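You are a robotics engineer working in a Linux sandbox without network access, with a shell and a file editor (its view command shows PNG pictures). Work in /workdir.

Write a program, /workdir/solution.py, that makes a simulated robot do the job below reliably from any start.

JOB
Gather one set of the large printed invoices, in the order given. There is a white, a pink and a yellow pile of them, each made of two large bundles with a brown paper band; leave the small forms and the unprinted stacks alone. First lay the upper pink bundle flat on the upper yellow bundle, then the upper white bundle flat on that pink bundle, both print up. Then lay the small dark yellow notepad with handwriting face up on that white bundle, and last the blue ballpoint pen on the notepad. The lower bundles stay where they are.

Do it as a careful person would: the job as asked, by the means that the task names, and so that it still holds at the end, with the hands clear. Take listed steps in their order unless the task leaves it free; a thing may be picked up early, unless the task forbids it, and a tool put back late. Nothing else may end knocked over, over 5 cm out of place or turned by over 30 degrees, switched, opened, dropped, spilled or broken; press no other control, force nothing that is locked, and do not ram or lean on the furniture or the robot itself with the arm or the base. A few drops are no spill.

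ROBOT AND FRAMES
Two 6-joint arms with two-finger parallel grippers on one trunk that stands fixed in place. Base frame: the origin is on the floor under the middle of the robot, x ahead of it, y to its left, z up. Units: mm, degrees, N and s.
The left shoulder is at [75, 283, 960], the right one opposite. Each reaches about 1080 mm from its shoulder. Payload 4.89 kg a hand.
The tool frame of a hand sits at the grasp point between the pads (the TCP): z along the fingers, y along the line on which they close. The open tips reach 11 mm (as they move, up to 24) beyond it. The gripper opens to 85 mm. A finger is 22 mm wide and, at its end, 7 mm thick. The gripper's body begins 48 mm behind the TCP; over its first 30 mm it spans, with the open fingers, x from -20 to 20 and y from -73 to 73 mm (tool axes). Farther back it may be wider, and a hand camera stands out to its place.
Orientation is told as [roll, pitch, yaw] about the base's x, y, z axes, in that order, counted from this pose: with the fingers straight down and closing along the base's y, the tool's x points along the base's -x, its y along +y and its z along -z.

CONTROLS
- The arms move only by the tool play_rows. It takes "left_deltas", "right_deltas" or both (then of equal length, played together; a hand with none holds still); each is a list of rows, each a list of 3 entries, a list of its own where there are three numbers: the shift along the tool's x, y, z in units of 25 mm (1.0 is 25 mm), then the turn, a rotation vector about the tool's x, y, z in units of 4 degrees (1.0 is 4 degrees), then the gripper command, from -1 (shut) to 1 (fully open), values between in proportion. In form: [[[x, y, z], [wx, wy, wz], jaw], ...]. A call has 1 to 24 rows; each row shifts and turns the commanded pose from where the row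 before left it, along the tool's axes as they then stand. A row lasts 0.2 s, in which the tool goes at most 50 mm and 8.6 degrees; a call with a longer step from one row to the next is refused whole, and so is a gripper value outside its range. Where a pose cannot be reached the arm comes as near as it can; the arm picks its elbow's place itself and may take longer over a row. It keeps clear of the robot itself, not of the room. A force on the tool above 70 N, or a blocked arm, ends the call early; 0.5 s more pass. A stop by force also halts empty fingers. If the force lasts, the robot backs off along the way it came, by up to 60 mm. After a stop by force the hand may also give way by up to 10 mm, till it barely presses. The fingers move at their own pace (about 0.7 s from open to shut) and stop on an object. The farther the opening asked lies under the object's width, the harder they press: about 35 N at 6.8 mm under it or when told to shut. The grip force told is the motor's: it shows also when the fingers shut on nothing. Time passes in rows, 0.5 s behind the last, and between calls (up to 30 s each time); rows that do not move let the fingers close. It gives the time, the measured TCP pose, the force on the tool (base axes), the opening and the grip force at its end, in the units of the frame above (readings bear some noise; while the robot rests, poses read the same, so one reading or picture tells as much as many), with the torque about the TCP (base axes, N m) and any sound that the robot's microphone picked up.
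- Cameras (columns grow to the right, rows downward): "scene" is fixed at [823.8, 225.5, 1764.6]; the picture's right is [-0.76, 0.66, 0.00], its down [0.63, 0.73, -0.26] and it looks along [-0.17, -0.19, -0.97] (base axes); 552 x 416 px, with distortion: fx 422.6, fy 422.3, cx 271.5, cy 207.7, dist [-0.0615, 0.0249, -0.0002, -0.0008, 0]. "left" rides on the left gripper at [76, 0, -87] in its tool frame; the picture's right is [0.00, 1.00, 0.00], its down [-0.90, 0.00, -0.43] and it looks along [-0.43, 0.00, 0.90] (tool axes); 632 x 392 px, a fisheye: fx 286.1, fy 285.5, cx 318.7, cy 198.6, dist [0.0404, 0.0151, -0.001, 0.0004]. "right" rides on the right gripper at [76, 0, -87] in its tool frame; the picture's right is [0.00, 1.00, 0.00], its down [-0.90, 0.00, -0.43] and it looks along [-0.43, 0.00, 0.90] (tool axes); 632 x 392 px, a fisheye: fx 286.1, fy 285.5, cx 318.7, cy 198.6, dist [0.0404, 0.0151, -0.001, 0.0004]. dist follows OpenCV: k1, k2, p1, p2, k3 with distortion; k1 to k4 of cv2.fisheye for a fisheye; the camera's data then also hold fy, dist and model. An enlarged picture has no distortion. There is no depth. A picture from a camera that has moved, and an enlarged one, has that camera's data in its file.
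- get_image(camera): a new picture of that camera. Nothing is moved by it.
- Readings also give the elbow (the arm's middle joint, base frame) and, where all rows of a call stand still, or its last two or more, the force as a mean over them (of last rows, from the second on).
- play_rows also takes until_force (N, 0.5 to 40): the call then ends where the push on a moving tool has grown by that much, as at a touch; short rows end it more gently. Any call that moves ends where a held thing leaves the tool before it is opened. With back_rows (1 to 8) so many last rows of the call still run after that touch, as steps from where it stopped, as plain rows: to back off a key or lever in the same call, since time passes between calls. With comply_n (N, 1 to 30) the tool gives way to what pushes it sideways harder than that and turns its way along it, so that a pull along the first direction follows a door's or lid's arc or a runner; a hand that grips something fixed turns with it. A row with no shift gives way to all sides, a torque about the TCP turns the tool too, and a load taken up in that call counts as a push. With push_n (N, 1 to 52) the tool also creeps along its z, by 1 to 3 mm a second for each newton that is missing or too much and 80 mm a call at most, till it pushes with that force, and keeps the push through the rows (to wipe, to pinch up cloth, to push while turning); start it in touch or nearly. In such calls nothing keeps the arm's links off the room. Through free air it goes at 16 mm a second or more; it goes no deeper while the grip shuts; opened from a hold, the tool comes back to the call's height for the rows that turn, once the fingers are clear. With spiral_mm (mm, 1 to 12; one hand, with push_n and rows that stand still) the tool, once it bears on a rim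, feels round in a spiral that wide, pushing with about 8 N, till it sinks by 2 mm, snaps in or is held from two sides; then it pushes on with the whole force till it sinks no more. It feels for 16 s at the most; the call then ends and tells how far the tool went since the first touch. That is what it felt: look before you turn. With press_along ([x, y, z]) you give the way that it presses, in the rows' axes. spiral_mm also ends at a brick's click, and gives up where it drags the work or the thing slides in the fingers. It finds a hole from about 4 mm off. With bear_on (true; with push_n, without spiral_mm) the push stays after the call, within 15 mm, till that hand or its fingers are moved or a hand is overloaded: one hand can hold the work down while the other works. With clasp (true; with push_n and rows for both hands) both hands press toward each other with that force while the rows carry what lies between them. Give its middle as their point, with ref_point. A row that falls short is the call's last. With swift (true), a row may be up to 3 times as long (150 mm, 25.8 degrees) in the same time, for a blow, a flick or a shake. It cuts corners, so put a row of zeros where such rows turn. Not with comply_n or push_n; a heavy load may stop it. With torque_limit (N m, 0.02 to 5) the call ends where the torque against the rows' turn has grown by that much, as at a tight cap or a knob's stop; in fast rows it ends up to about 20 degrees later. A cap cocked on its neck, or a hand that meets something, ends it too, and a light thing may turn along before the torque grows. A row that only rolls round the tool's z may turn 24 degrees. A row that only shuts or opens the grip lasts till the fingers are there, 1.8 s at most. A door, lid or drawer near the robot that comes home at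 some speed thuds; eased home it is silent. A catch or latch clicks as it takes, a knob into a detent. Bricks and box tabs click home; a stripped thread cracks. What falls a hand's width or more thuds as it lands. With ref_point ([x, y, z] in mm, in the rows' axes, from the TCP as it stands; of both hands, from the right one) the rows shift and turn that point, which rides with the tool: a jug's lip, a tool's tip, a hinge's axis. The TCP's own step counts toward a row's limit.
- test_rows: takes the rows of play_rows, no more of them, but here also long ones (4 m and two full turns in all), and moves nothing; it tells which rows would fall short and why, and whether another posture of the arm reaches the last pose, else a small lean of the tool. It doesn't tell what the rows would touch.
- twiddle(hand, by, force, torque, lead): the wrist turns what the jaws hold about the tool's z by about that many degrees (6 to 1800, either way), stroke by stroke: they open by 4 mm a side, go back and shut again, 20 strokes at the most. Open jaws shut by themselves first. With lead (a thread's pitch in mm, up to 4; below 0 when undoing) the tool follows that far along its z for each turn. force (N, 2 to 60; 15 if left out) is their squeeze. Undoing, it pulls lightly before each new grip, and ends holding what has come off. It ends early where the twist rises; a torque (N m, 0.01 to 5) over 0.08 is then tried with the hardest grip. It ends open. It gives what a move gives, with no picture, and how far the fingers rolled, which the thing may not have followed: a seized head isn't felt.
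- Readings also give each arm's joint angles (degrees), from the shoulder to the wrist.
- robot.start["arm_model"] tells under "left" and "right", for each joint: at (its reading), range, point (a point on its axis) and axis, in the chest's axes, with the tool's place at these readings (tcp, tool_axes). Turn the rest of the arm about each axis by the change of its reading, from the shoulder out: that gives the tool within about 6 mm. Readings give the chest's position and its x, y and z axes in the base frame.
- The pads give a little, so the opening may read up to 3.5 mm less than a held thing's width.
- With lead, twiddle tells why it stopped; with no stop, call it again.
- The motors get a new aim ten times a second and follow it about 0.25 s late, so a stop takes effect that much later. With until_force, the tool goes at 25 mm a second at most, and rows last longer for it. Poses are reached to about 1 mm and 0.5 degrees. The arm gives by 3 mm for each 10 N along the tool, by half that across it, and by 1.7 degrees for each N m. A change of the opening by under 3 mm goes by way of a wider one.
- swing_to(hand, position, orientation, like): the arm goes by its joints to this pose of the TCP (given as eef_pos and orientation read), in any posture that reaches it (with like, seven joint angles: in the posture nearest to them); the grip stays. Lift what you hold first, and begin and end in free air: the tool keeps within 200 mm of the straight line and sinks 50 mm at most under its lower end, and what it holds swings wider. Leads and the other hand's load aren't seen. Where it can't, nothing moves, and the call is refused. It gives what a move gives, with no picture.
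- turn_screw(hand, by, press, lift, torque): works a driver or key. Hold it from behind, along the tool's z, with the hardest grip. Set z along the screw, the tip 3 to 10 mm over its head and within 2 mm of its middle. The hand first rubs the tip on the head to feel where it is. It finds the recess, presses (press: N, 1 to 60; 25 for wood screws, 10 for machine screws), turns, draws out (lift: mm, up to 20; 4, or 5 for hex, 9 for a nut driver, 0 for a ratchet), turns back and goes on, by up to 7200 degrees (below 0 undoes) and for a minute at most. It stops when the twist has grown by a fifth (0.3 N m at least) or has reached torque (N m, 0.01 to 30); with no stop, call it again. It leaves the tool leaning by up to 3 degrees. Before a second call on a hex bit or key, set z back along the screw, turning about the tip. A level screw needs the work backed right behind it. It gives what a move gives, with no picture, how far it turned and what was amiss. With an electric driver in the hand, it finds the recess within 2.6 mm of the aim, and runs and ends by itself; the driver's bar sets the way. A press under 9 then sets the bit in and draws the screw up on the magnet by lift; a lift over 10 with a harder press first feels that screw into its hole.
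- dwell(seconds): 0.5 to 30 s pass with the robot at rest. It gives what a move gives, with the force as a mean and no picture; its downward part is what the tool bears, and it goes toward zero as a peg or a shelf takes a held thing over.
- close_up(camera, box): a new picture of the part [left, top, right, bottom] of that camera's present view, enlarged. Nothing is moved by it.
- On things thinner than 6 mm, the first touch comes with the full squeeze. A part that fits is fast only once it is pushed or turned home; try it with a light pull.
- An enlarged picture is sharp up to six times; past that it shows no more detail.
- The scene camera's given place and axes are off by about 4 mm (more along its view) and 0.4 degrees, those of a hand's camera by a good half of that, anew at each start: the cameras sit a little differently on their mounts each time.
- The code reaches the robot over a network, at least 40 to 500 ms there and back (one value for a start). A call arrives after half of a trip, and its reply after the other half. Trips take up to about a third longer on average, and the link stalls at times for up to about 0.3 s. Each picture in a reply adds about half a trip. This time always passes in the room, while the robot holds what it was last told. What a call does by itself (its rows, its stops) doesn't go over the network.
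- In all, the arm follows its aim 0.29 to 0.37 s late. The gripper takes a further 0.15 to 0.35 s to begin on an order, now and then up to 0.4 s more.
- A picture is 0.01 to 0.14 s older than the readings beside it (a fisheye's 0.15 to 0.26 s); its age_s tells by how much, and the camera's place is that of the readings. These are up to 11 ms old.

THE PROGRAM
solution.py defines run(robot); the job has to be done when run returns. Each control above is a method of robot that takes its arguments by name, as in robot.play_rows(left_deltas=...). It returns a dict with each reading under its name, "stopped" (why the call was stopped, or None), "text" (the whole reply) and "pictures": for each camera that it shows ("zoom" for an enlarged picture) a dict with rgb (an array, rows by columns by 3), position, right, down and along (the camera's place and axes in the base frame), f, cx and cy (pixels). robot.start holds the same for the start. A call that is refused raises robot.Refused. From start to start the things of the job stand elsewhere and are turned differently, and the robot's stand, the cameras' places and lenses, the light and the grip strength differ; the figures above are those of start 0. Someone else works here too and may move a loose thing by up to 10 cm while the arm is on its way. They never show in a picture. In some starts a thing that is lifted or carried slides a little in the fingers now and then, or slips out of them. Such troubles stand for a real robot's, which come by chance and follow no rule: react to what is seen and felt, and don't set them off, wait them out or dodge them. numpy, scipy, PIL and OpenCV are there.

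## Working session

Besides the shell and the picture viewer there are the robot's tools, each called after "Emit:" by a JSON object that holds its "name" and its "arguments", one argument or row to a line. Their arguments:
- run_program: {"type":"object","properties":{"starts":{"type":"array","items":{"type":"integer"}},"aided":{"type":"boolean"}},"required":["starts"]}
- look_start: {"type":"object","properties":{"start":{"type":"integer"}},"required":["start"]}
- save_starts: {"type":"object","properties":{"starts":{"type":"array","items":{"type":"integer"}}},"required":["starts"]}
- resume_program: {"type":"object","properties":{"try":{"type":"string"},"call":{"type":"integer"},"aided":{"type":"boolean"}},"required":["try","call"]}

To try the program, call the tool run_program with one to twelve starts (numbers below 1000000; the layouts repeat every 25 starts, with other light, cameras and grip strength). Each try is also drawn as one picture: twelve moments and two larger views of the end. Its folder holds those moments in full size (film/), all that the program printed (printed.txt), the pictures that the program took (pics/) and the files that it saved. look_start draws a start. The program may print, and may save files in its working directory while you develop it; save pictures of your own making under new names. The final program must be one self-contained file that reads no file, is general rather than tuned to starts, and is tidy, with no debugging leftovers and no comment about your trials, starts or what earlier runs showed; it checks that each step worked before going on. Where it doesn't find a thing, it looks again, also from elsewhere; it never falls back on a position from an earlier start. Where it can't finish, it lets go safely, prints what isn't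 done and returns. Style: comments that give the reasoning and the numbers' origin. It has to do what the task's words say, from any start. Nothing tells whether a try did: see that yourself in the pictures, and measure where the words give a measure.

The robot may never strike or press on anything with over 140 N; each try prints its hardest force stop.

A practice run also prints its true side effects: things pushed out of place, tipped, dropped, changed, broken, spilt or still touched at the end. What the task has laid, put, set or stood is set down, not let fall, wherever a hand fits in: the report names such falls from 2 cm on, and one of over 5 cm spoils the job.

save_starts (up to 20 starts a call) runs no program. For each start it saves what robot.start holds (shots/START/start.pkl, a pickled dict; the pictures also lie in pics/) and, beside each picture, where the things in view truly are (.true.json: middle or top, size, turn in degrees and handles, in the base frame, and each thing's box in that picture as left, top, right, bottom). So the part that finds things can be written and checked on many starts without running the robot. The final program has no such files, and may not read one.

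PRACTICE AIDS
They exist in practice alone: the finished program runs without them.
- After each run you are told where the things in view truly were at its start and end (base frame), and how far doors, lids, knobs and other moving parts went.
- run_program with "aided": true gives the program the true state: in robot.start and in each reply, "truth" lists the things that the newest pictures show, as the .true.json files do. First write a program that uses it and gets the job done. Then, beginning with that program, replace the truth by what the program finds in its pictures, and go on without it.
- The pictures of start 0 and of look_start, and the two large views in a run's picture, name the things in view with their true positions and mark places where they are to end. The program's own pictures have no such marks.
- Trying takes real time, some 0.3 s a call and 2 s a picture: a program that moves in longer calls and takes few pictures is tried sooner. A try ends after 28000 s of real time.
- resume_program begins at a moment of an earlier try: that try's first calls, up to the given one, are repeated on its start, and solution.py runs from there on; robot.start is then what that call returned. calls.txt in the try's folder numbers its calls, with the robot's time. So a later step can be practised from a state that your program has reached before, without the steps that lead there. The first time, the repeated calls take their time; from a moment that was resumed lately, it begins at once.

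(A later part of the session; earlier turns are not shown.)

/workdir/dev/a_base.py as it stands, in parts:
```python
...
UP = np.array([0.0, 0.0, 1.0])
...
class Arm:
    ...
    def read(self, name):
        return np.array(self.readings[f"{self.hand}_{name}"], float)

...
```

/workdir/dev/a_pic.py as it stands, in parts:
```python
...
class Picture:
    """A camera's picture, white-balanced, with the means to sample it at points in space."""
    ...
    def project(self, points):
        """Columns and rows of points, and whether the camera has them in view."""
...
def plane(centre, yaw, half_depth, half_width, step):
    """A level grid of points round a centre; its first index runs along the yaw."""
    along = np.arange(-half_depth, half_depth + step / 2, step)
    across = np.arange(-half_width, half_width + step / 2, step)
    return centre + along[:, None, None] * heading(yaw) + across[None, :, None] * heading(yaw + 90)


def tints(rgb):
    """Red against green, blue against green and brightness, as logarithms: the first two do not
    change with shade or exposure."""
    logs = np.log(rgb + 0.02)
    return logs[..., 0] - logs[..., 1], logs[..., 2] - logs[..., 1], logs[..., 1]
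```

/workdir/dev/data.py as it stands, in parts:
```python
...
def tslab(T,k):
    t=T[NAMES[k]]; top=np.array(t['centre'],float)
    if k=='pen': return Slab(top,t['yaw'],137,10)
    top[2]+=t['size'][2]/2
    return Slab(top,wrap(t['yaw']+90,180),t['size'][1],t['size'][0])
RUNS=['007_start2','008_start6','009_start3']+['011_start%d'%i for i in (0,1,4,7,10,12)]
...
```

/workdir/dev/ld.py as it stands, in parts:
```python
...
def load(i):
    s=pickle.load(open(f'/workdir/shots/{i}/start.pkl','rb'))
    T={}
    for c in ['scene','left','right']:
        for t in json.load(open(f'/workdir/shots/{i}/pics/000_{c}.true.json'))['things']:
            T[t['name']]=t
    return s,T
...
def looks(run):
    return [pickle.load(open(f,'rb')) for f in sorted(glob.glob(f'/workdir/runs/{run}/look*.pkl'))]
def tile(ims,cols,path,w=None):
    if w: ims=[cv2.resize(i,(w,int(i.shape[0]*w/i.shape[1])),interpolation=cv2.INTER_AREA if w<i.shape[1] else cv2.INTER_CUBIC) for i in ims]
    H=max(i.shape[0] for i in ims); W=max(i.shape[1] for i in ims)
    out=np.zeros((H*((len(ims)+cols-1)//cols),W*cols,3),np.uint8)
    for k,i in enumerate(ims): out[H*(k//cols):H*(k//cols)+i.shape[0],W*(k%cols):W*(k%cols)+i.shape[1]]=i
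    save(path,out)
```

```bash
cd /workdir && cat dev/a_pic.py dev/data.py dev/ld.py && cat dev/t_job.py
```

```text
# ---------------------------------------------------------------- pictures

class Picture:
    """A camera's picture, white-balanced, with the means to sample it at points in space."""

    def __init__(self, data, on_hand):
        self.data, self.on_hand = data, on_hand
        self.position = np.array(data["position"], float)
        self.frame = np.array([data["right"], data["down"], data["along"]], float)
        rgb = np.asarray(data["rgb"], np.float32)
        # The table and the white paper are the bright, nearly grey part of any view. Clipped
        # pixels have lost the cast and are left out.
        pixels = rgb[::3, ::3].reshape(-1, 3) + 1
        grey = pixels[(pixels.min(1) > 0.72 * pixels.max(1)) & (pixels.max(1) < 250)]
        grey = grey[grey[:, 1] >= np.percentile(grey[:, 1], 55)] if len(grey) > 50 else pixels
        self.rgb = (rgb + 1) / np.median(grey, axis=0).astype(np.float32)

    def project(self, points):
        """Columns and rows of points, and whether the camera has them in view."""
        x, y, z = np.moveaxis((points - self.position) @ self.frame.T, -1, 0)
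        x, y = x / np.maximum(z, 1.0), y / np.maximum(z, 1.0)
        radius = np.hypot(x, y) + 1e-9
        k, model = self.data.get("dist"), self.data.get("model")
        u, v = x, y
        if model == "fisheye":
            angle = np.arctan(radius)
            scale = angle * np.polyval([k[3], k[2], k[1], k[0], 1], angle ** 2) / radius
            u, v = x * scale, y * scale
        elif k is not None:
            scale = np.polyval([k[4], k[1], k[0], 1], radius ** 2)
            u = x * scale + 2 * k[2] * x * y + k[3] * (radius ** 2 + 2 * x * x)
            v = y * scale + 2 * k[3] * x * y + k[2] * (radius ** 2 + 2 * y * y)
        column = self.data["f"] * u + self.data["cx"]
        row = self.data.get("fy", self.data["f"]) * v + self.data["cy"]
        rows, columns = self.rgb.shape[:2]
        seen = (z > 1) & (radius < 1.6) & (column > 1) & (column < columns - 2) & (row > 1) & (row < rows - 2)
        if self.on_hand:
            # The open fingers fill the view from 7 degrees below its axis on, but for the gap
            # between them (from the camera's place on the hand and the fingers' size).
            seen &= (y < 0.12) | ((np.abs(x) < 0.29) & (y < 0.6))
        return column, row, seen

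    def sample(self, points):
        """Colours at a two-dimensional array of points, and which of them are in view."""
        column, row, seen = self.project(points)
        return cv2.remap(self.rgb, column.astype(np.float32), row.astype(np.float32), cv2.INTER_LINEAR,
                         borderMode=cv2.BORDER_REPLICATE), seen


def plane(centre, yaw, half_depth, half_width, step):
    """A level grid of points round a centre; its first index runs along the yaw."""
    along = np.arange(-half_depth, half_depth + step / 2, step)
    across = np.arange(-half_width, half_width + step / 2, step)
    return centre + along[:, None, None] * heading(yaw) + across[None, :, None] * heading(yaw + 90)


def tints(rgb):
    """Red against green, blue against green and brightness, as logarithms: the first two do not
    change with shade or exposure."""
    logs = np.log(rgb + 0.02)
    return logs[..., 0] - logs[..., 1], logs[..., 2] - logs[..., 1], logs[..., 1]
import sys; sys.path.insert(0,'/workdir/dev')
from ld import *
import os
for f in ('a_base.py','a_pic.py','a_see.py','a_pen.py'):
    if os.path.exists('/workdir/dev/'+f): exec(compile(open('/workdir/dev/'+f).read(),f,'exec'))
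np.set_printoptions(precision=2,suppress=True,linewidth=200)
NAMES={'pink':'banded pink invoice bundle 01257','white':'banded white invoice bundle 01257','yellow':'banded yellow invoice bundle 01257','pad':'yellow notepad','pen':'blue ballpoint pen'}
def tslab(T,k):
    t=T[NAMES[k]]; top=np.array(t['centre'],float)
    if k=='pen': return Slab(top,t['yaw'],137,10)
    top[2]+=t['size'][2]/2
    return Slab(top,wrap(t['yaw']+90,180),t['size'][1],t['size'][0])
RUNS=['007_start2','008_start6','009_start3']+['011_start%d'%i for i in (0,1,4,7,10,12)]
def show(rgb): return np.clip(rgb*190,0,255).astype(np.uint8)
import pickle, json, numpy as np, cv2
def load(i):
    s=pickle.load(open(f'/workdir/shots/{i}/start.pkl','rb'))
    T={}
    for c in ['scene','left','right']:
        for t in json.load(open(f'/workdir/shots/{i}/pics/000_{c}.true.json'))['things']:
            T[t['name']]=t
    return s,T
def save(p,rgb): cv2.imwrite(p,cv2.cvtColor(np.ascontiguousarray(rgb),cv2.COLOR_RGB2BGR))
import glob
def looks(run):
    return [pickle.load(open(f,'rb')) for f in sorted(glob.glob(f'/workdir/runs/{run}/look*.pkl'))]
def tile(ims,cols,path,w=None):
    if w: ims=[cv2.resize(i,(w,int(i.shape[0]*w/i.shape[1])),interpolation=cv2.INTER_AREA if w<i.shape[1] else cv2.INTER_CUBIC) for i in ims]
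    H=max(i.shape[0] for i in ims); W=max(i.shape[1] for i in ims)
    out=np.zeros((H*((len(ims)+cols-1)//cols),W*cols,3),np.uint8)
    for k,i in enumerate(ims): out[H*(k//cols):H*(k//cols)+i.shape[0],W*(k%cols):W*(k%cols)+i.shape[1]]=i
    save(path,out)

import pickle
np.set_printoptions(precision=1,suppress=True,linewidth=200)
NAMES={'pink':'banded pink invoice bundle 01257','white':'banded white invoice bundle 01257','yellow':'banded yellow invoice bundle 01257','pad':'yellow notepad','pen':'blue ballpoint pen'}
class Job:
    def __init__(s,robot):
        s.robot=robot; s.rd=dict(robot.start); s.arms={h:Arm(robot,s.rd,h) for h in ('left','right')}
        s.T={}; s.take(robot.start); s.n=0
    def take(s,r):
        for t in r['truth']: s.T[t['name']]=t
    def log(s,*a): print('%.0f'%s.rd['clock'],*a,file=open('log.txt','a'))
    def slab(s,k):
        t=s.T[NAMES[k]]; top=np.array(t['centre'],float); top[2]+=t['size'][2]/2
        return Slab(top,wrap(t['yaw']+90,180),t['size'][1],t['size'][0])
    def shot(s,cam,tag):
        r=s.robot.get_image(camera=cam); s.take(r); s.n+=1
        pickle.dump((tag,r['pictures'][cam],{t['name']:t for t in r['truth']}),open('look%02d.pkl'%s.n,'wb'))
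    def state(s,k,tag):
        r=s.robot.get_image(camera='scene'); s.take(r); t=s.T[NAMES[k]]; s.log(tag,k,t['centre'],t['yaw'],t['tilt'])
    def travel(s,A,p,R,opening=None,exact=False):
        z=max(930,min(A.aim[2],p[2])); w=[]
        if A.aim[2]<z-1 and norm(flat(p-A.aim))>30: w.append((flat(A.aim)+UP*z,A.aim_axes))
        if p[2]<z-1 and norm(flat(p-A.aim))>30: w.append((flat(p)+UP*z,R))
        A.follow(w+[(p,R)],opening,exact=exact)
    def view(s,A,point,dist,tag,az=None):
        az=A.toward(point) if az is None else az
        for tilt in range(0,60,5):
            R=pointing_down(az,tilt)
            ray=turn('z',az)@turn('y',-tilt-10)@-UP
            p=point-ray*dist-R@[76,0,-87]
            if A.reaches(p,R): break
        s.travel(A,p,R,85.); s.shot(A.hand,tag)
    def look(s,k,tag=''):
        s.view(s.G,s.slab(k).top,450 if k!='pad' else 330,k+tag); b=s.slab(k); s.log('look',k,b.top,b.yaw,s.T[NAMES[k]]['tilt']); return b
    def park(s,A):
        p=A.base+heading(0)*500-heading(90)*A.sign*60+UP*150
        s.travel(A,p,A.lying_level(0,45) if A.is_level else pointing_down(0))
    def slide(s,b,goal,push,spread,ahead=0):
        G=s.G; pt=b.top+b.axis*ahead; dy=wrap(goal.yaw-b.yaw,180); end=flat(goal.top)+UP*pt[2]+goal.axis*ahead
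        az=G.toward(pt)
        for tilt in range(0,50,5):
            R=pointing_down(az,tilt); off=-R[:,2]*tip_reach(spread)+UP*11*np.sin(np.radians(tilt))
            if all(G.reaches(q+off+UP*h,R) for q in (pt,end) for h in (0,960-pt[2])): break
        s.travel(G,pt+off+UP*16,R,spread,True)
        if not G.feel(pt+off-UP*16,3.): raise Trouble('no touch')
        z=(G.position-off)[2]
        G.aim=flat(pt+off)+UP*G.position[2]
        G.rub(flat(end)+flat(turn('z',dy)@off)+UP*G.aim[2],turn('z',dy)@R,push)
        s.log('slid tilt',tilt,'z',round(z,1),'F',G.read('force'))
        return z
    def transfer(s,k,edge,jut,deep,dest,thick):
        C=s.C; pad=k=='pad'
        b=s.look(k)
        goal=replace(b,top=b.top-b.axis*((b.front-edge)@b.axis+jut))
        z=s.slide(b,goal,6 if pad else 12,50 if pad else 85,15 if pad else 0)
        b=s.look(k,'jut').at_height(z)
        s.park(s.G)
        g=b.front+b.axis*deep-UP*thick/2
        g2=dest.front-dest.axis*(24+7)+UP*thick/2
        hz=max(g[2]+14,g2[2]+12) if not pad else g[2]+25
        def way(g,yaw,rel,deep,dips):
            az=yaw+rel; back=heading(az)/np.cos(np.radians(rel))
            return [(g-back*(deep+(22 if dips[0] else 40)),C.lying_level(az,dips[0])),(g-back*8,C.lying_level(az,dips[1])),(g,C.lying_level(az))]
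        for rel in -C.sign*np.array([15,0,25,-10]):
            win=way(g,b.yaw,rel,deep,(0,0) if pad else (28,20)); wout=way(g2,dest.yaw,rel,deep,(28,20))[::-1]
            poses=[(flat(win[0][0])+UP*960,win[0][1])]+win+[(flat(g)+UP*hz,win[2][1]),(flat(g2)+UP*hz,wout[0][1])]+wout+[(flat(wout[2][0])+UP*960,wout[2][1])]
            txt=s.robot.test_rows(**{C.hand+'_deltas':C._rows(poses)})['text']; s.log('rel',rel,txt[:150])
            if 'fall short' not in txt: break
        else: raise Trouble('no way')
        az=b.yaw+rel; az2=dest.yaw+rel
        s.travel(C,*win[0],24. if pad else 50.,True)
        s.state(k,'pre')
        t1=C.feel(win[1][0],6.,win[1][1],speed=25); t2=C.feel(g,6.,win[2][1],speed=25)
        s.log('in',t1,t2,C.position,g)
        if t1 or t2: raise Trouble('touched')
        f0=C.rest(3); m0=C.read('moment')
        w=C.set_jaws(0.)
        C.move(flat(g)+UP*hz,speed=40,exact=True)
        f=C.rest(4); s.log('held w',w,C.read('grip_width'),'F',f-f0,'M',(C.read('moment')-m0).round(2).tolist()); s.state(k,'lifted')
        if pad:
            hz=max(hz,g2[2]+65); C.move(flat(g)+UP*hz,speed=40)
        p0=C.aim
        for i in (1,2,3):
            C.move(p0+(flat(g2)+UP*hz-p0)*i/3,C.lying_level(az+(az2-az)*i/3),speed=100)
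            f=C.read('force'); s.log('  w',C.read('grip_width'),'F',f-f0,'M',(C.read('moment')-m0).round(2).tolist(),C.position); s.state(k,'  way')
        C.move(g2+UP*5,speed=40,exact=True); C.move(g2,speed=20)
        f=C.rest(3); s.log('down F',f-f0,C.position,g2)
        C.set_jaws(30.)
        C.follow(wout[1:],50.,speed=60)
        s.park(C)
        b=s.look(k,'set')
        for i in range(3):
            if norm(flat(b.top-dest.top))<5 and abs(wrap(b.yaw-dest.yaw,180))<2.5: break
            s.slide(b,dest,6 if pad else 12,50 if pad else 85,15 if pad else 0)
            b=s.look(k,'home')
        s.log([(n[7:12]+n[-2:],t['centre']) for n,t in s.T.items() if 'yellow invoice' in n or 'pink invoice' in n])
        return dest.at_height(b.top[2])
    def do(s):
        P,Y,W,N=[s.slab(k) for k in ('pink','yellow','white','pad')]
        left=W.top[1]+Y.top[1]<0
        s.C,s.G=(s.arms['left'],s.arms['right']) if left else (s.arms['right'],s.arms['left'])
        C=s.C; s.park(s.G); s.park(C); s.shot('scene','parked')
        C.swing(C.aim,C.lying_level(0,45),[0,10,0,110,90,-90,-90]); C.is_level=True
        s.log(C.hand,C.read('joint angles'))
        s.look('yellow')
        d=s.transfer('pink',P.front,78,34,Y,11.5)
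        d=s.transfer('white',W.front,78,34,d,11.5)
        d=s.transfer('pad',N.front+N.axis*23,38,4,d,6)
        L=s.arms['left']
        s.park(s.G)
        if L.is_level:
            L.swing(L.aim,pointing_down(0),[0,10,0,90,100,90,0]); L.is_level=False
        t=s.T[NAMES['pen']]; c=np.array(t['centre'],float)
        s.view(L,c,330,'pen')
        t=s.T[NAMES['pen']]; c=np.array(t['centre'],float); s.log('pen',c,t['yaw'])
        s.view(L,c,220,'pen',L.toward(c)-45)
        s.view(L,c,220,'pen',L.toward(c)+45)
        s.view(L,c,220,'pen')
        t=s.T[NAMES['pen']]; c=np.array(t['centre'],float); s.log('pen',c,t['yaw'])
        az=L.toward(c)+wrap(t['yaw']-L.toward(c),180)
        R=pointing_down(az,30); tip=c-heading(az)*42; tip[2]=761.5
        g=tip-R[:,2]*24+UP*5.5
        s.travel(L,g+UP*60,R,22.,True); s.shot('left','pen close')
        hit=L.feel(g,3.); s.log('pen down',hit,L.position,g)
        w=L.set_jaws(0.); L.move(g+UP*60,speed=60); s.log('w',w,L.read('grip_width')); s.state('pen','lifted'); s.shot('left','pen held')
        az2=L.toward(d.top); R2=pointing_down(az2,30); g2=d.top-heading(az2)*42-R2[:,2]*24+UP*7
        L.move(flat(g)+UP*900); L.move(flat(g2)+UP*900,R2,speed=150); L.move(g2+UP*10,exact=True); s.state('pen','above')
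        hit=L.feel(g2-UP*6,2.5); s.log(hit,L.position,g2); L.move(L.aim+UP*1); L.set_jaws(30.); L.move(L.aim+UP*60,speed=60)
        s.view(L,d.top,300,'end'); s.state('pen','end')
def run(robot):
    j=Job(robot)
    try: j.do()
    except Trouble as e: print('TROUBLE',e); j.log('TROUBLE',e)
```

View /workdir/start0/pics/000_scene.png

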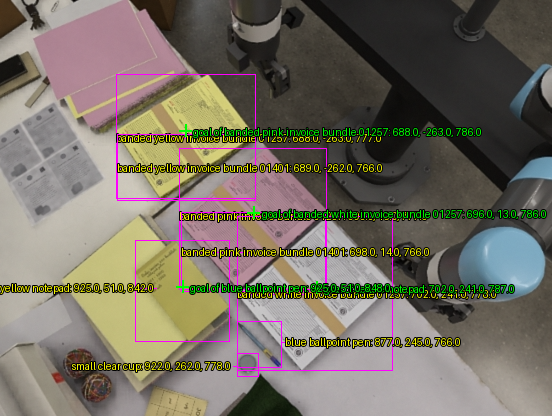

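```bash
cd /workdir/dev && cat > v1.py <<'E'
exec(open('data.py').read())
ims=[load(i)[0]['pictures']['scene']['rgb'] for i in range(0,20)]
tile(ims,4,'v.png',w=480)
E
python v1.py
```

```text
(no output)
```

View /workdir/dev/v.png

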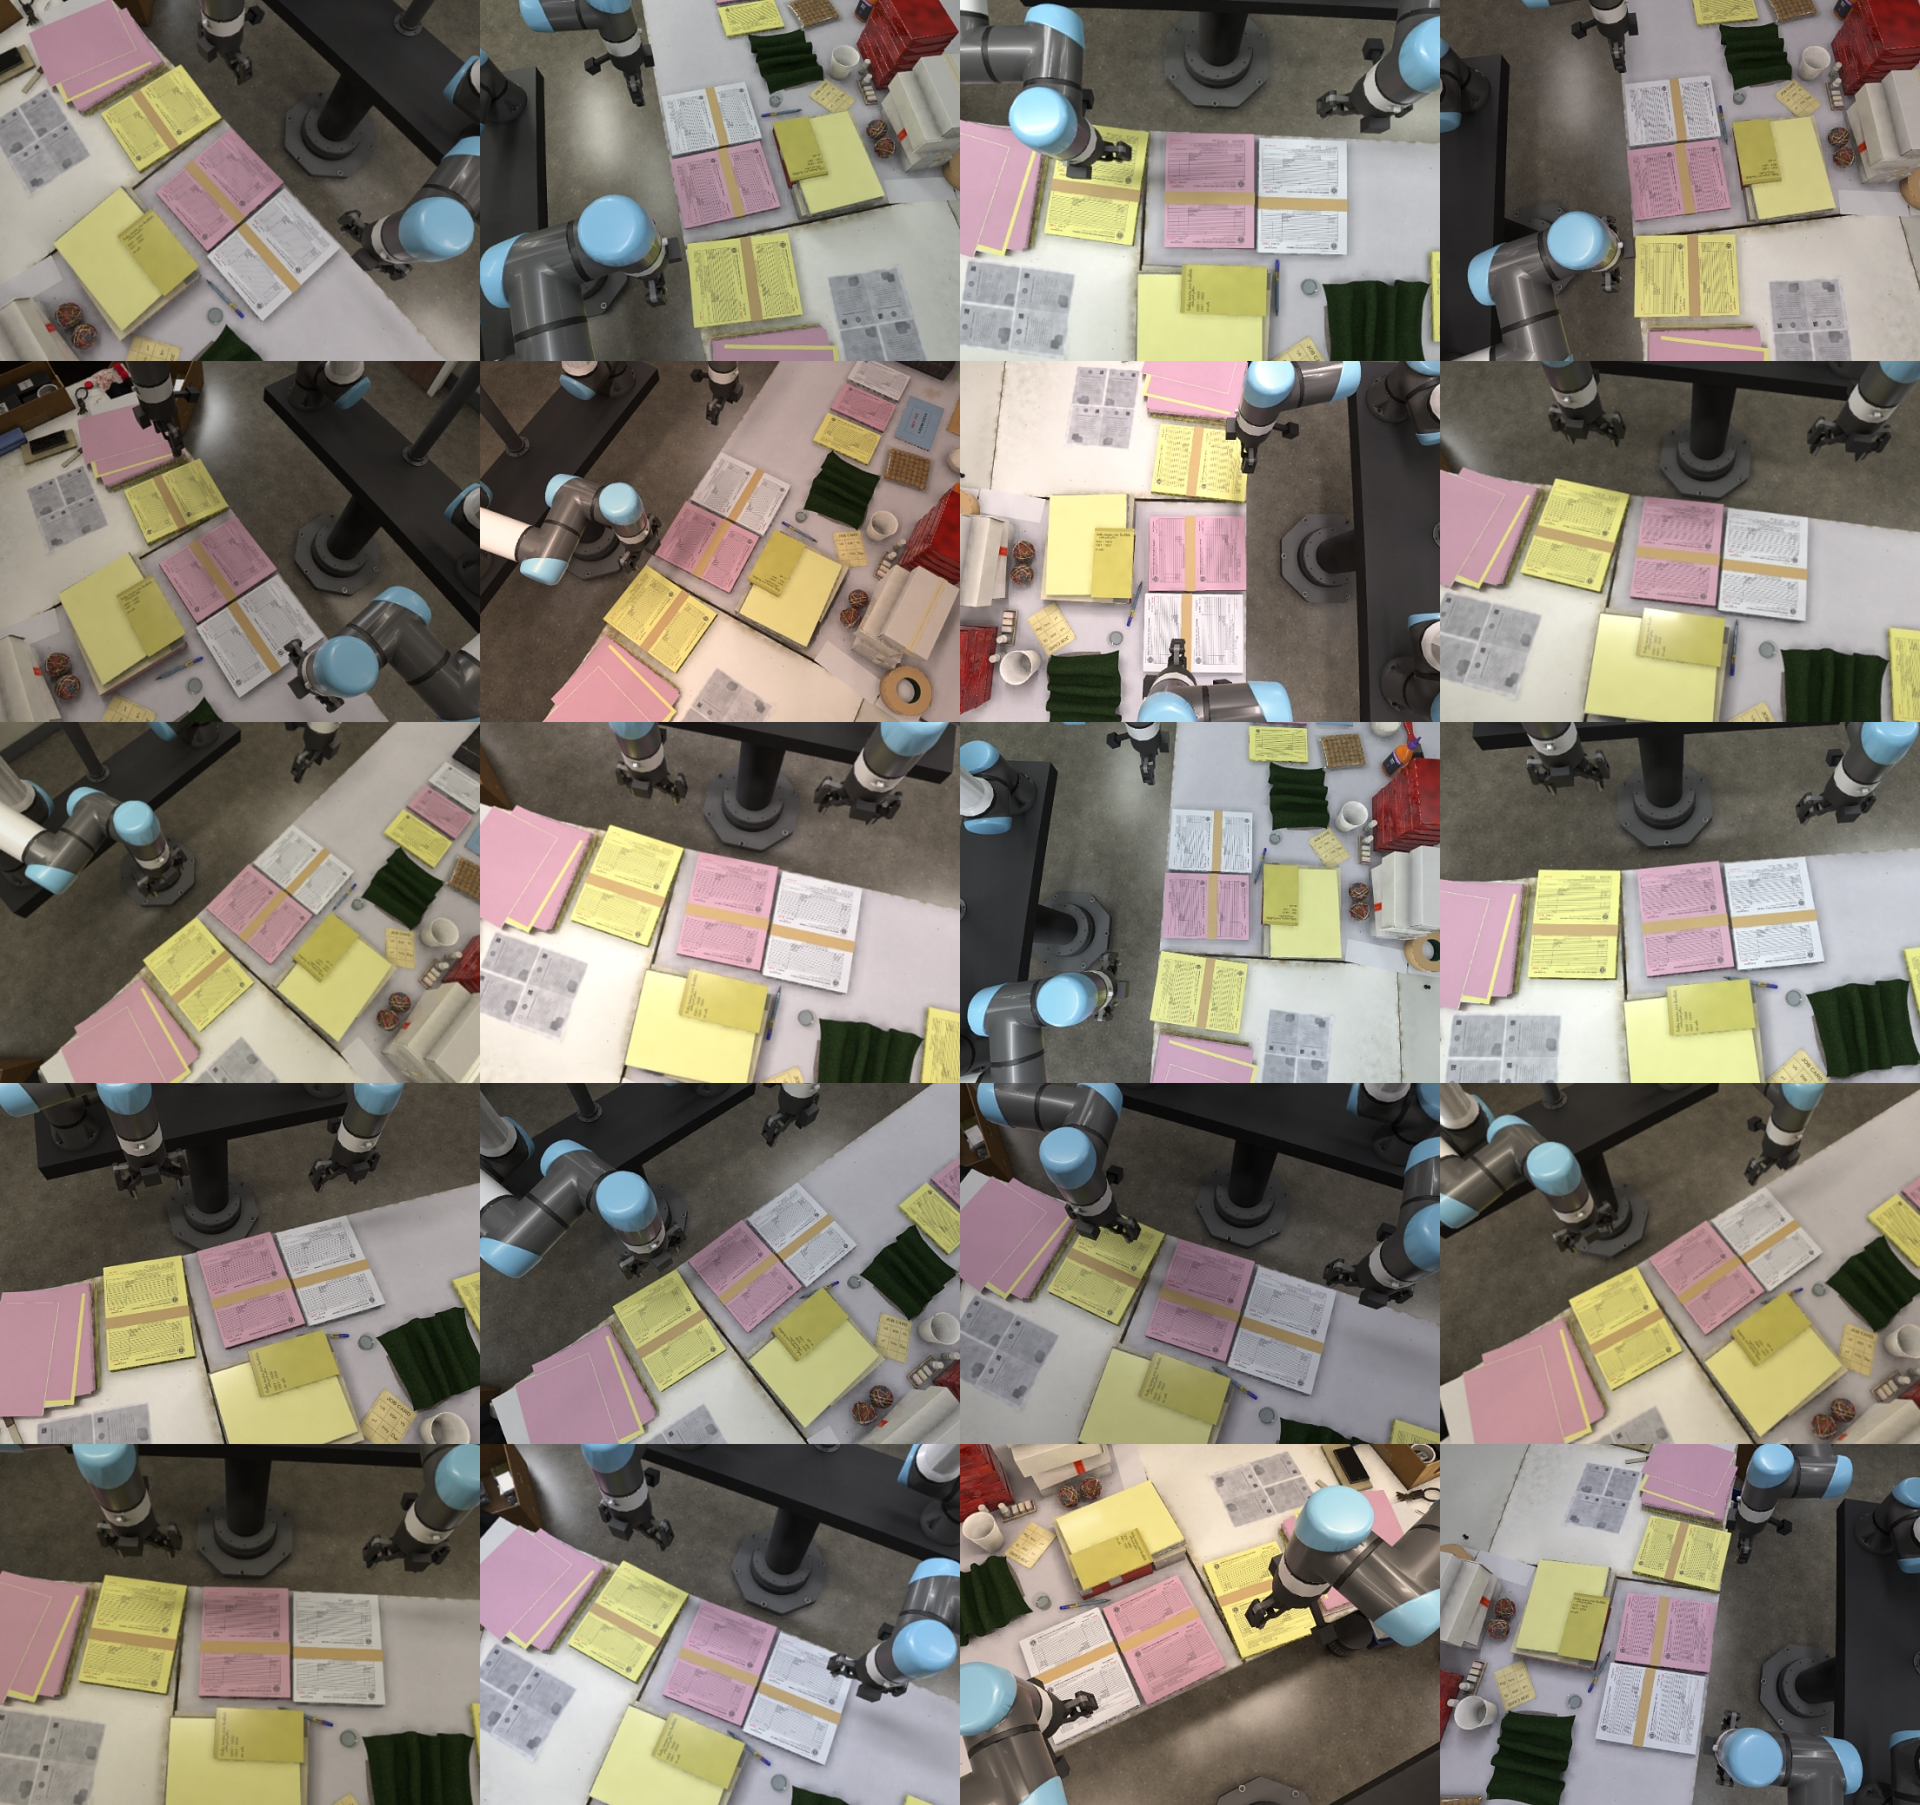

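```bash
cd /workdir/dev && cat > v1.py <<'E'
exec(open('data.py').read())
L=looks('011_start10')
print([l[0] for l in L])
ims=[l[1]['rgb'] for l in L[1:17]]
tile(ims,4,'v.png',w=480)
E
python v1.py
```

```text
['parked', 'yellow', 'pink', 'pinkjut', 'pinkset', 'pinkhome', 'white', 'whitejut', 'whiteset', 'whitehome', 'pad', 'padjut', 'padset', 'padhome', 'pen', 'pen', 'pen', 'pen', 'pen close', 'pen held', 'end']
```

View /workdir/dev/v.png

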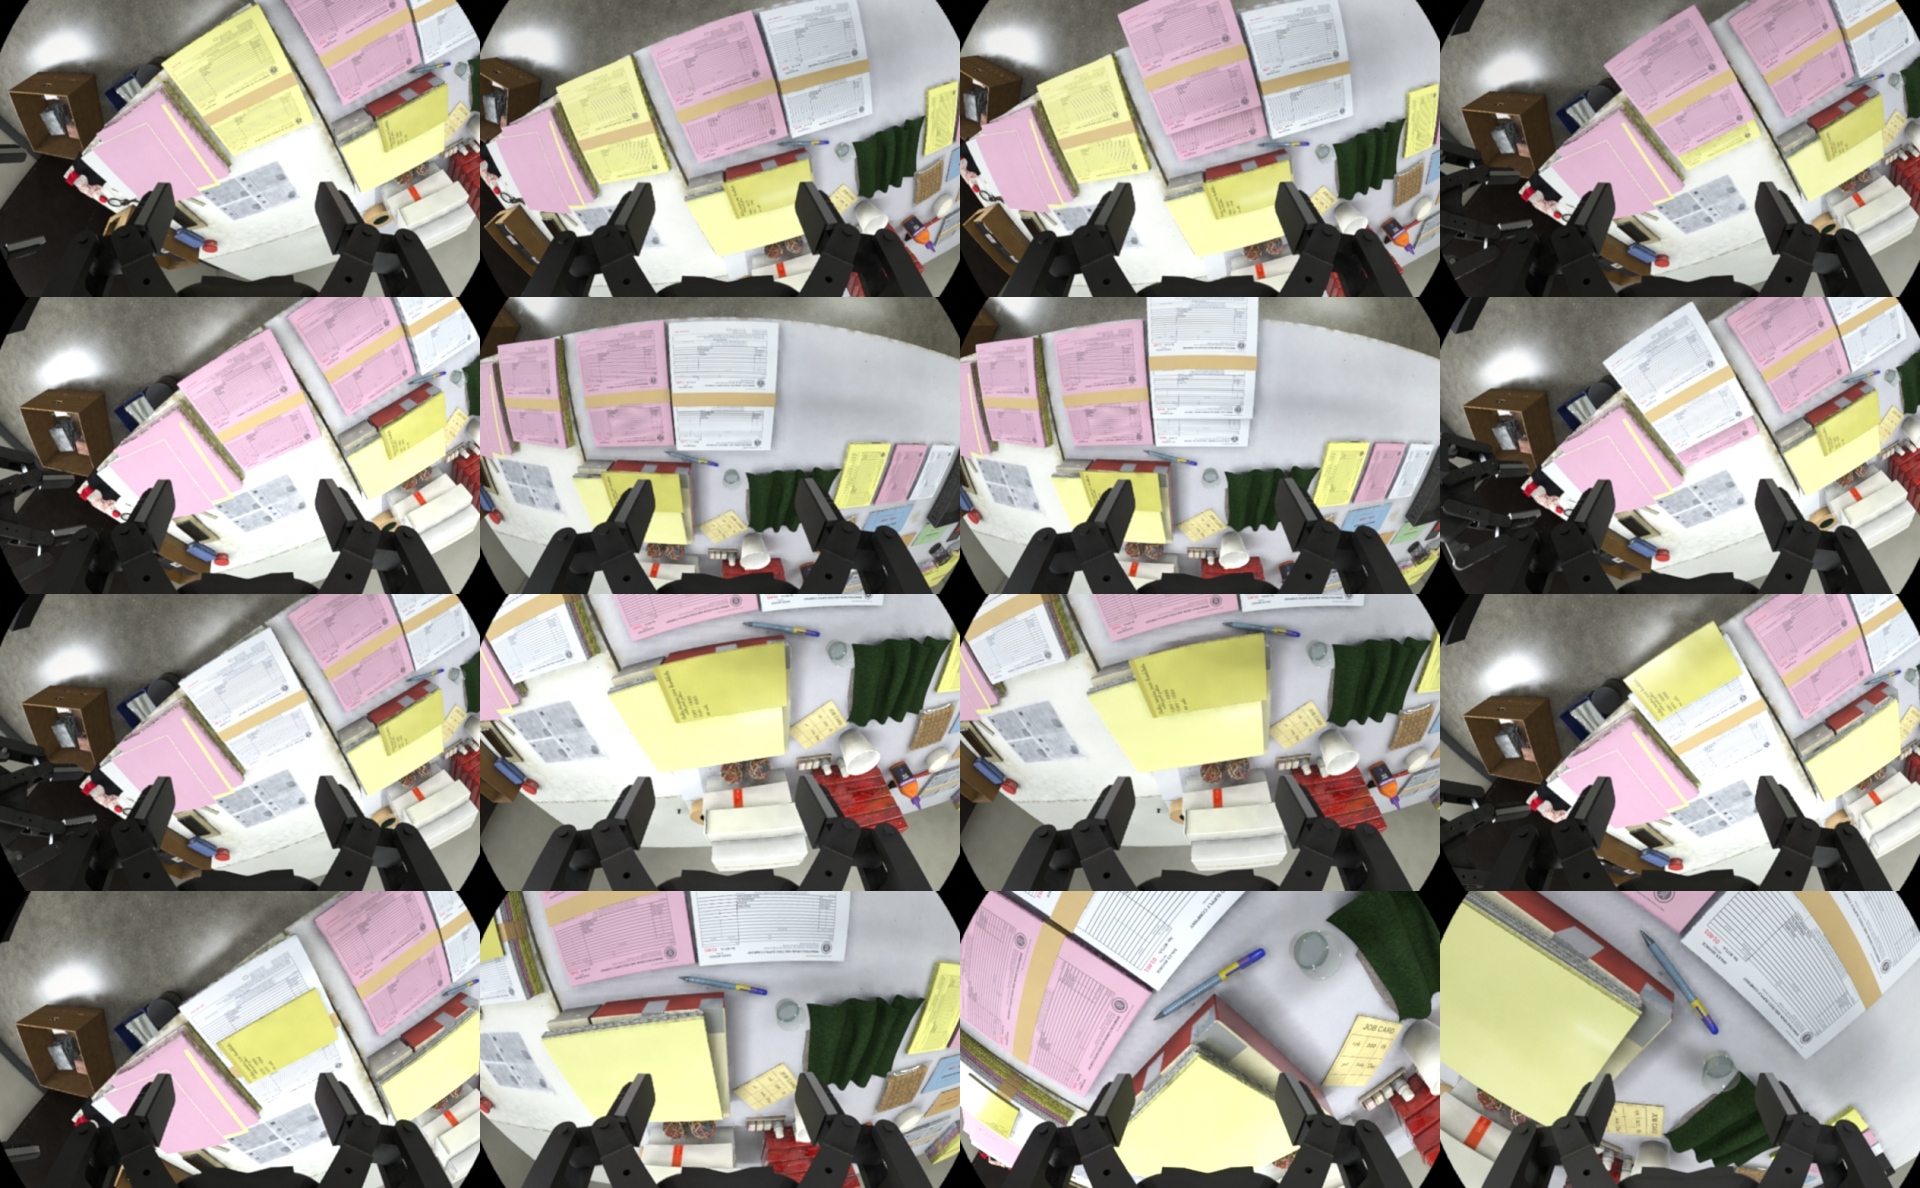

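```bash
cd /workdir/dev && cat > v1.py <<'E'
exec(open('data.py').read())
def raw(p,pts):
    c,r,s=p.project(pts); v=cv2.remap(np.asarray(p.data['rgb'],np.float32),c.astype(np.float32),r.astype(np.float32),cv2.INTER_LINEAR)
    return v[s]
def stats(p,T):
    o={}
    for k in ('pink','white','yellow'):
        b=tslab(T,k)
        v=raw(p,plane(b.top+b.axis*85,b.yaw,40,95,3)); o[k]=np.median(v,0) if len(v) else np.zeros(3)
        if k=='pink':
            v=raw(p,plane(b.top+b.axis*19,b.yaw,7,90,3)); o['band']=np.median(v,0) if len(v) else np.zeros(3)
    b=tslab(T,'pad'); v=raw(p,plane(b.top,b.yaw,45,80,3)); o['pad']=np.median(v,0) if len(v) else np.zeros(3)
    v=raw(p,plane(b.top+b.axis*100-b.side*50-UP*6,b.yaw,30,80,3)); o['blank']=np.median(v,0) if len(v) else np.zeros(3)
    return o
rows=[]
for i in range(40):
    s,T=load(i); p=Picture(s['pictures']['scene'],False); o=stats(p,T); rows.append(o)
    if i<20: print(i,' '.join('%s %s'%(k,v.astype(int)) for k,v in o.items()))
rows2=[]
for r in RUNS:
    L=looks(r); l=[l for l in L if l[0]=='pink'][0]; T=dict(L[0][2]); T.update(l[2]); o=stats(Picture(l[1],True),T); rows2.append(o)
    print(r,' '.join('%s %s'%(k,v.astype(int)) for k,v in o.items()))
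for R in (rows,rows2):
  for k in R[0]:
    a=np.array([np.array(tints(o[k]+1)) for o in R]); w=np.array([np.array(tints(o['white']+1)) for o in R]); b=np.array([np.array(tints(o['band']+1)) for o in R])
    print(k,'raw',a.mean(0),a.std(0),a.min(0),a.max(0),'| rel white',np.median(a-w,0),(a-w).std(0),'| rel band',np.median(a-b,0),(a-b).std(0))
E
python v1.py
```

```text
0 pink [166 131 142] band [166 139  95] white [178 176 178] yellow [189 183 111] pad [170 162  87] blank [196 191 125]
1 pink [167 136 149] band [171 150 104] white [174 179 181] yellow [181 183 113] pad [164 162  83] blank [193 196 131]
2 pink [200 165 180] band [175 151 108] white [204 210 213] yellow [226 228 147] pad [194 192 103] blank [227 229 155]
3 pink [171 132 146] band [172 143  99] white [174 170 175] yellow [201 193 122] pad [170 159  82] blank [202 195 131]
4 pink [153 118 124] band [135 109  72] white [154 149 147] yellow [171 162  96] pad [156 145  77] blank [181 173 110]
5 pink [198 141 144] band [193 146  96] white [200 179 171] yellow [233 205 123] pad [196 168  82] blank [229 202 127]
6 pink [233 180 196] band [235 192 139] white [235 225 228] yellow [251 242 166] pad [230 212 115] blank [254 248 176]
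7 pink [196 158 170] band [195 167 116] white [202 202 204] yellow [218 214 134] pad [205 198 128] blank [224 221 150]
8 pink [178 139 142] band [178 149  96] white [185 181 172] yellow [202 195 115] pad [178 168  80] blank [209 203 126]
9 pink [227 178 190] band [228 187 135] white [226 219 220] yellow [247 239 156] pad [225 209 120] blank [254 247 169]
10 pink [189 158 177] band [188 168 124] white [190 199 208] yellow [212 215 145] pad [184 185 101] blank [217 222 156]
11 pink [207 172 190] band [203 178 129] white [212 219 226] yellow [229 232 153] pad [207 206 116] blank [240 244 170]
12 pink [173 135 145] band [173 144  98] white [179 176 176] yellow [200 192 119] pad [174 164  85] blank [207 200 132]
13 pink [165 134 149] band [166 144 102] white [168 171 178] yellow [188 187 122] pad [161 157  83] blank [191 192 131]
14 pink [142 113 128] band [122 102  73] white [149 151 158] yellow [167 165 106] pad [148 144  84] blank [171 169 117]
15 pink [179 137 140] band [180 147  95] white [186 179 170] yellow [203 192 111] pad [177 164  78] blank [209 198 122]
16 pink [165 128 128] band [165 137  86] white [172 167 157] yellow [187 179 102] pad [167 156  80] blank [191 183 112]
17 pink [189 156 178] band [190 165 124] white [195 199 212] yellow [217 217 149] pad [193 190 115] blank [223 224 161]
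18 pink [213 158 162] band [218 173 113] white [217 203 194] yellow [232 216 128] pad [212 190  95] blank [245 228 146]
19 pink [177 144 164] band [176 151 113] white [180 182 194] yellow [194 192 125] pad [172 167  92] blank [202 201 141]
007_start2 pink [179 138 150] band [165 137  93] white [176 172 173] yellow [202 192 119] pad [196 185 112] blank [219 210 144]
008_start6 pink [232 186 205] band [231 196 143] white [224 222 228] yellow [254 253 176] pad [249 240 152] blank [254 254 200]
009_start3 pink [214 163 177] band [210 171 118] white [204 197 198] yellow [246 233 144] pad [220 203 113] blank [245 234 156]
011_start0 pink [188 153 169] band [176 155 108] white [190 196 201] yellow [206 209 129] pad [207 205 134] blank [224 229 161]
011_start1 pink [201 157 168] band [193 161 110] white [206 202 200] yellow [217 209 126] pad [216 204 124] blank [237 230 156]
011_start4 pink [174 135 148] band [162 135  92] white [172 170 173] yellow [193 187 114] pad [191 181 107] blank [214 208 142]
011_start7 pink [186 154 171] band [178 157 111] white [179 186 192] yellow [219 223 142] pad [202 202 128] blank [222 227 159]
011_start10 pink [210 174 194] band [206 182 134] white [203 210 216] yellow [237 239 162] pad [225 225 129] blank [254 254 187]
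011_start12 pink [169 145 160] band [159 146 101] white [165 179 183] yellow [199 210 130] pad [191 199 132] blank [206 219 153]
pink raw [0.22 0.08 5.  ] [0.05 0.04 0.14] [0.   0.   4.74] [0.34 0.17 5.54] | rel white [ 0.22  0.07 -0.25] [0.04 0.01 0.05] | rel band [ 0.06  0.44 -0.05] [0.01 0.06 0.05]
band raw [ 0.16 -0.34  5.04] [0.04 0.07 0.16] [ 0.   -0.46  4.64] [ 0.28 -0.15  5.54] | rel white [ 0.16 -0.37 -0.2 ] [0.03 0.05 0.07] | rel band [0. 0. 0.] [0. 0. 0.]
white raw [0.   0.01 5.25] [0.03 0.04 0.12] [-0.07 -0.06  5.02] [0.11 0.09 5.54] | rel white [0. 0. 0.] [0. 0. 0.] | rel band [-0.16  0.37  0.2 ] [0.03 0.05 0.07]
yellow raw [ 0.02 -0.44  5.32] [0.03 0.09 0.11] [-0.05 -0.56  5.1 ] [ 0.13 -0.    5.54] | rel white [ 0.02 -0.47  0.08] [0.01 0.08 0.03] | rel band [-0.14 -0.1   0.27] [0.02 0.05 0.08]
pad raw [ 0.04 -0.59  5.19] [0.03 0.12 0.13] [-0.03 -0.73  4.98] [ 0.15 -0.08  5.54] | rel white [ 0.04 -0.64 -0.06] [0.01 0.11 0.03] | rel band [-0.12 -0.27  0.13] [0.02 0.09 0.07]
blank raw [ 0.02 -0.38  5.36] [0.03 0.08 0.1 ] [-0.05 -0.49  5.14] [ 0.13 -0.    5.54] | rel white [ 0.02 -0.41  0.11] [0.01 0.07 0.03] | rel band [-0.15 -0.04  0.3 ] [0.03 0.04 0.08]
pink raw [0.22 0.09 5.06] [0.04 0.01 0.1 ] [0.15 0.07 4.92] [0.27 0.11 5.23] | rel white [ 0.23  0.07 -0.21] [0.01 0.   0.03] | rel band [ 0.07  0.45 -0.02] [0.   0.02 0.02]
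band raw [ 0.15 -0.36  5.08] [0.04 0.03 0.12] [ 0.08 -0.38  4.92] [ 0.2  -0.31  5.29] | rel white [ 0.16 -0.38 -0.2 ] [0.   0.02 0.04] | rel band [0. 0. 0.] [0. 0. 0.]
white raw [-0.01  0.02  5.26] [0.04 0.01 0.08] [-0.08 -0.01  5.14] [0.04 0.03 5.41] | rel white [0. 0. 0.] [0. 0. 0.] | rel band [-0.16  0.38  0.2 ] [0.   0.02 0.04]
yellow raw [ 0.01 -0.45  5.38] [0.03 0.05 0.09] [-0.06 -0.5   5.24] [ 0.05 -0.36  5.54] | rel white [ 0.02 -0.49  0.13] [0.01 0.04 0.05] | rel band [-0.14 -0.11  0.31] [0.01 0.02 0.04]
pad raw [ 0.03 -0.48  5.33] [0.04 0.05 0.08] [-0.04 -0.58  5.2 ] [ 0.08 -0.4   5.49] | rel white [ 0.04 -0.49  0.07] [0.   0.05 0.03] | rel band [-0.12 -0.12  0.25] [0.   0.06 0.05]
blank raw [ 0.   -0.35  5.44] [0.03 0.05 0.07] [-0.06 -0.4   5.34] [ 0.05 -0.24  5.54] | rel white [ 0.01 -0.38  0.19] [0.01 0.04 0.03] | rel band [-0.15  0.    0.37] [0.01 0.03 0.05]
```

```bash
cd /workdir/dev && cat > v1.py <<'E'
exec(open('data.py').read())
ims=[]
for i in range(40):
    s,T=load(i); v=[(s['pictures'][c]['rgb']>=254).all(2).mean() for c in ('scene','left','right')]
    if max(v)>0.05: print(i,np.round(v,2)); ims+= [s['pictures'][c]['rgb'] for c in ('scene','left','right')] if max(v)>0.12 else []
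tile(ims[:12],3,'v.png',w=520)
E
python v1.py
```

```text
1 [0.   0.17 0.02]
6 [0.   0.05 0.  ]
28 [0.   0.01 0.12]
31 [0.37 0.   0.01]
33 [0.   0.   0.09]
38 [0.   0.   0.12]
```

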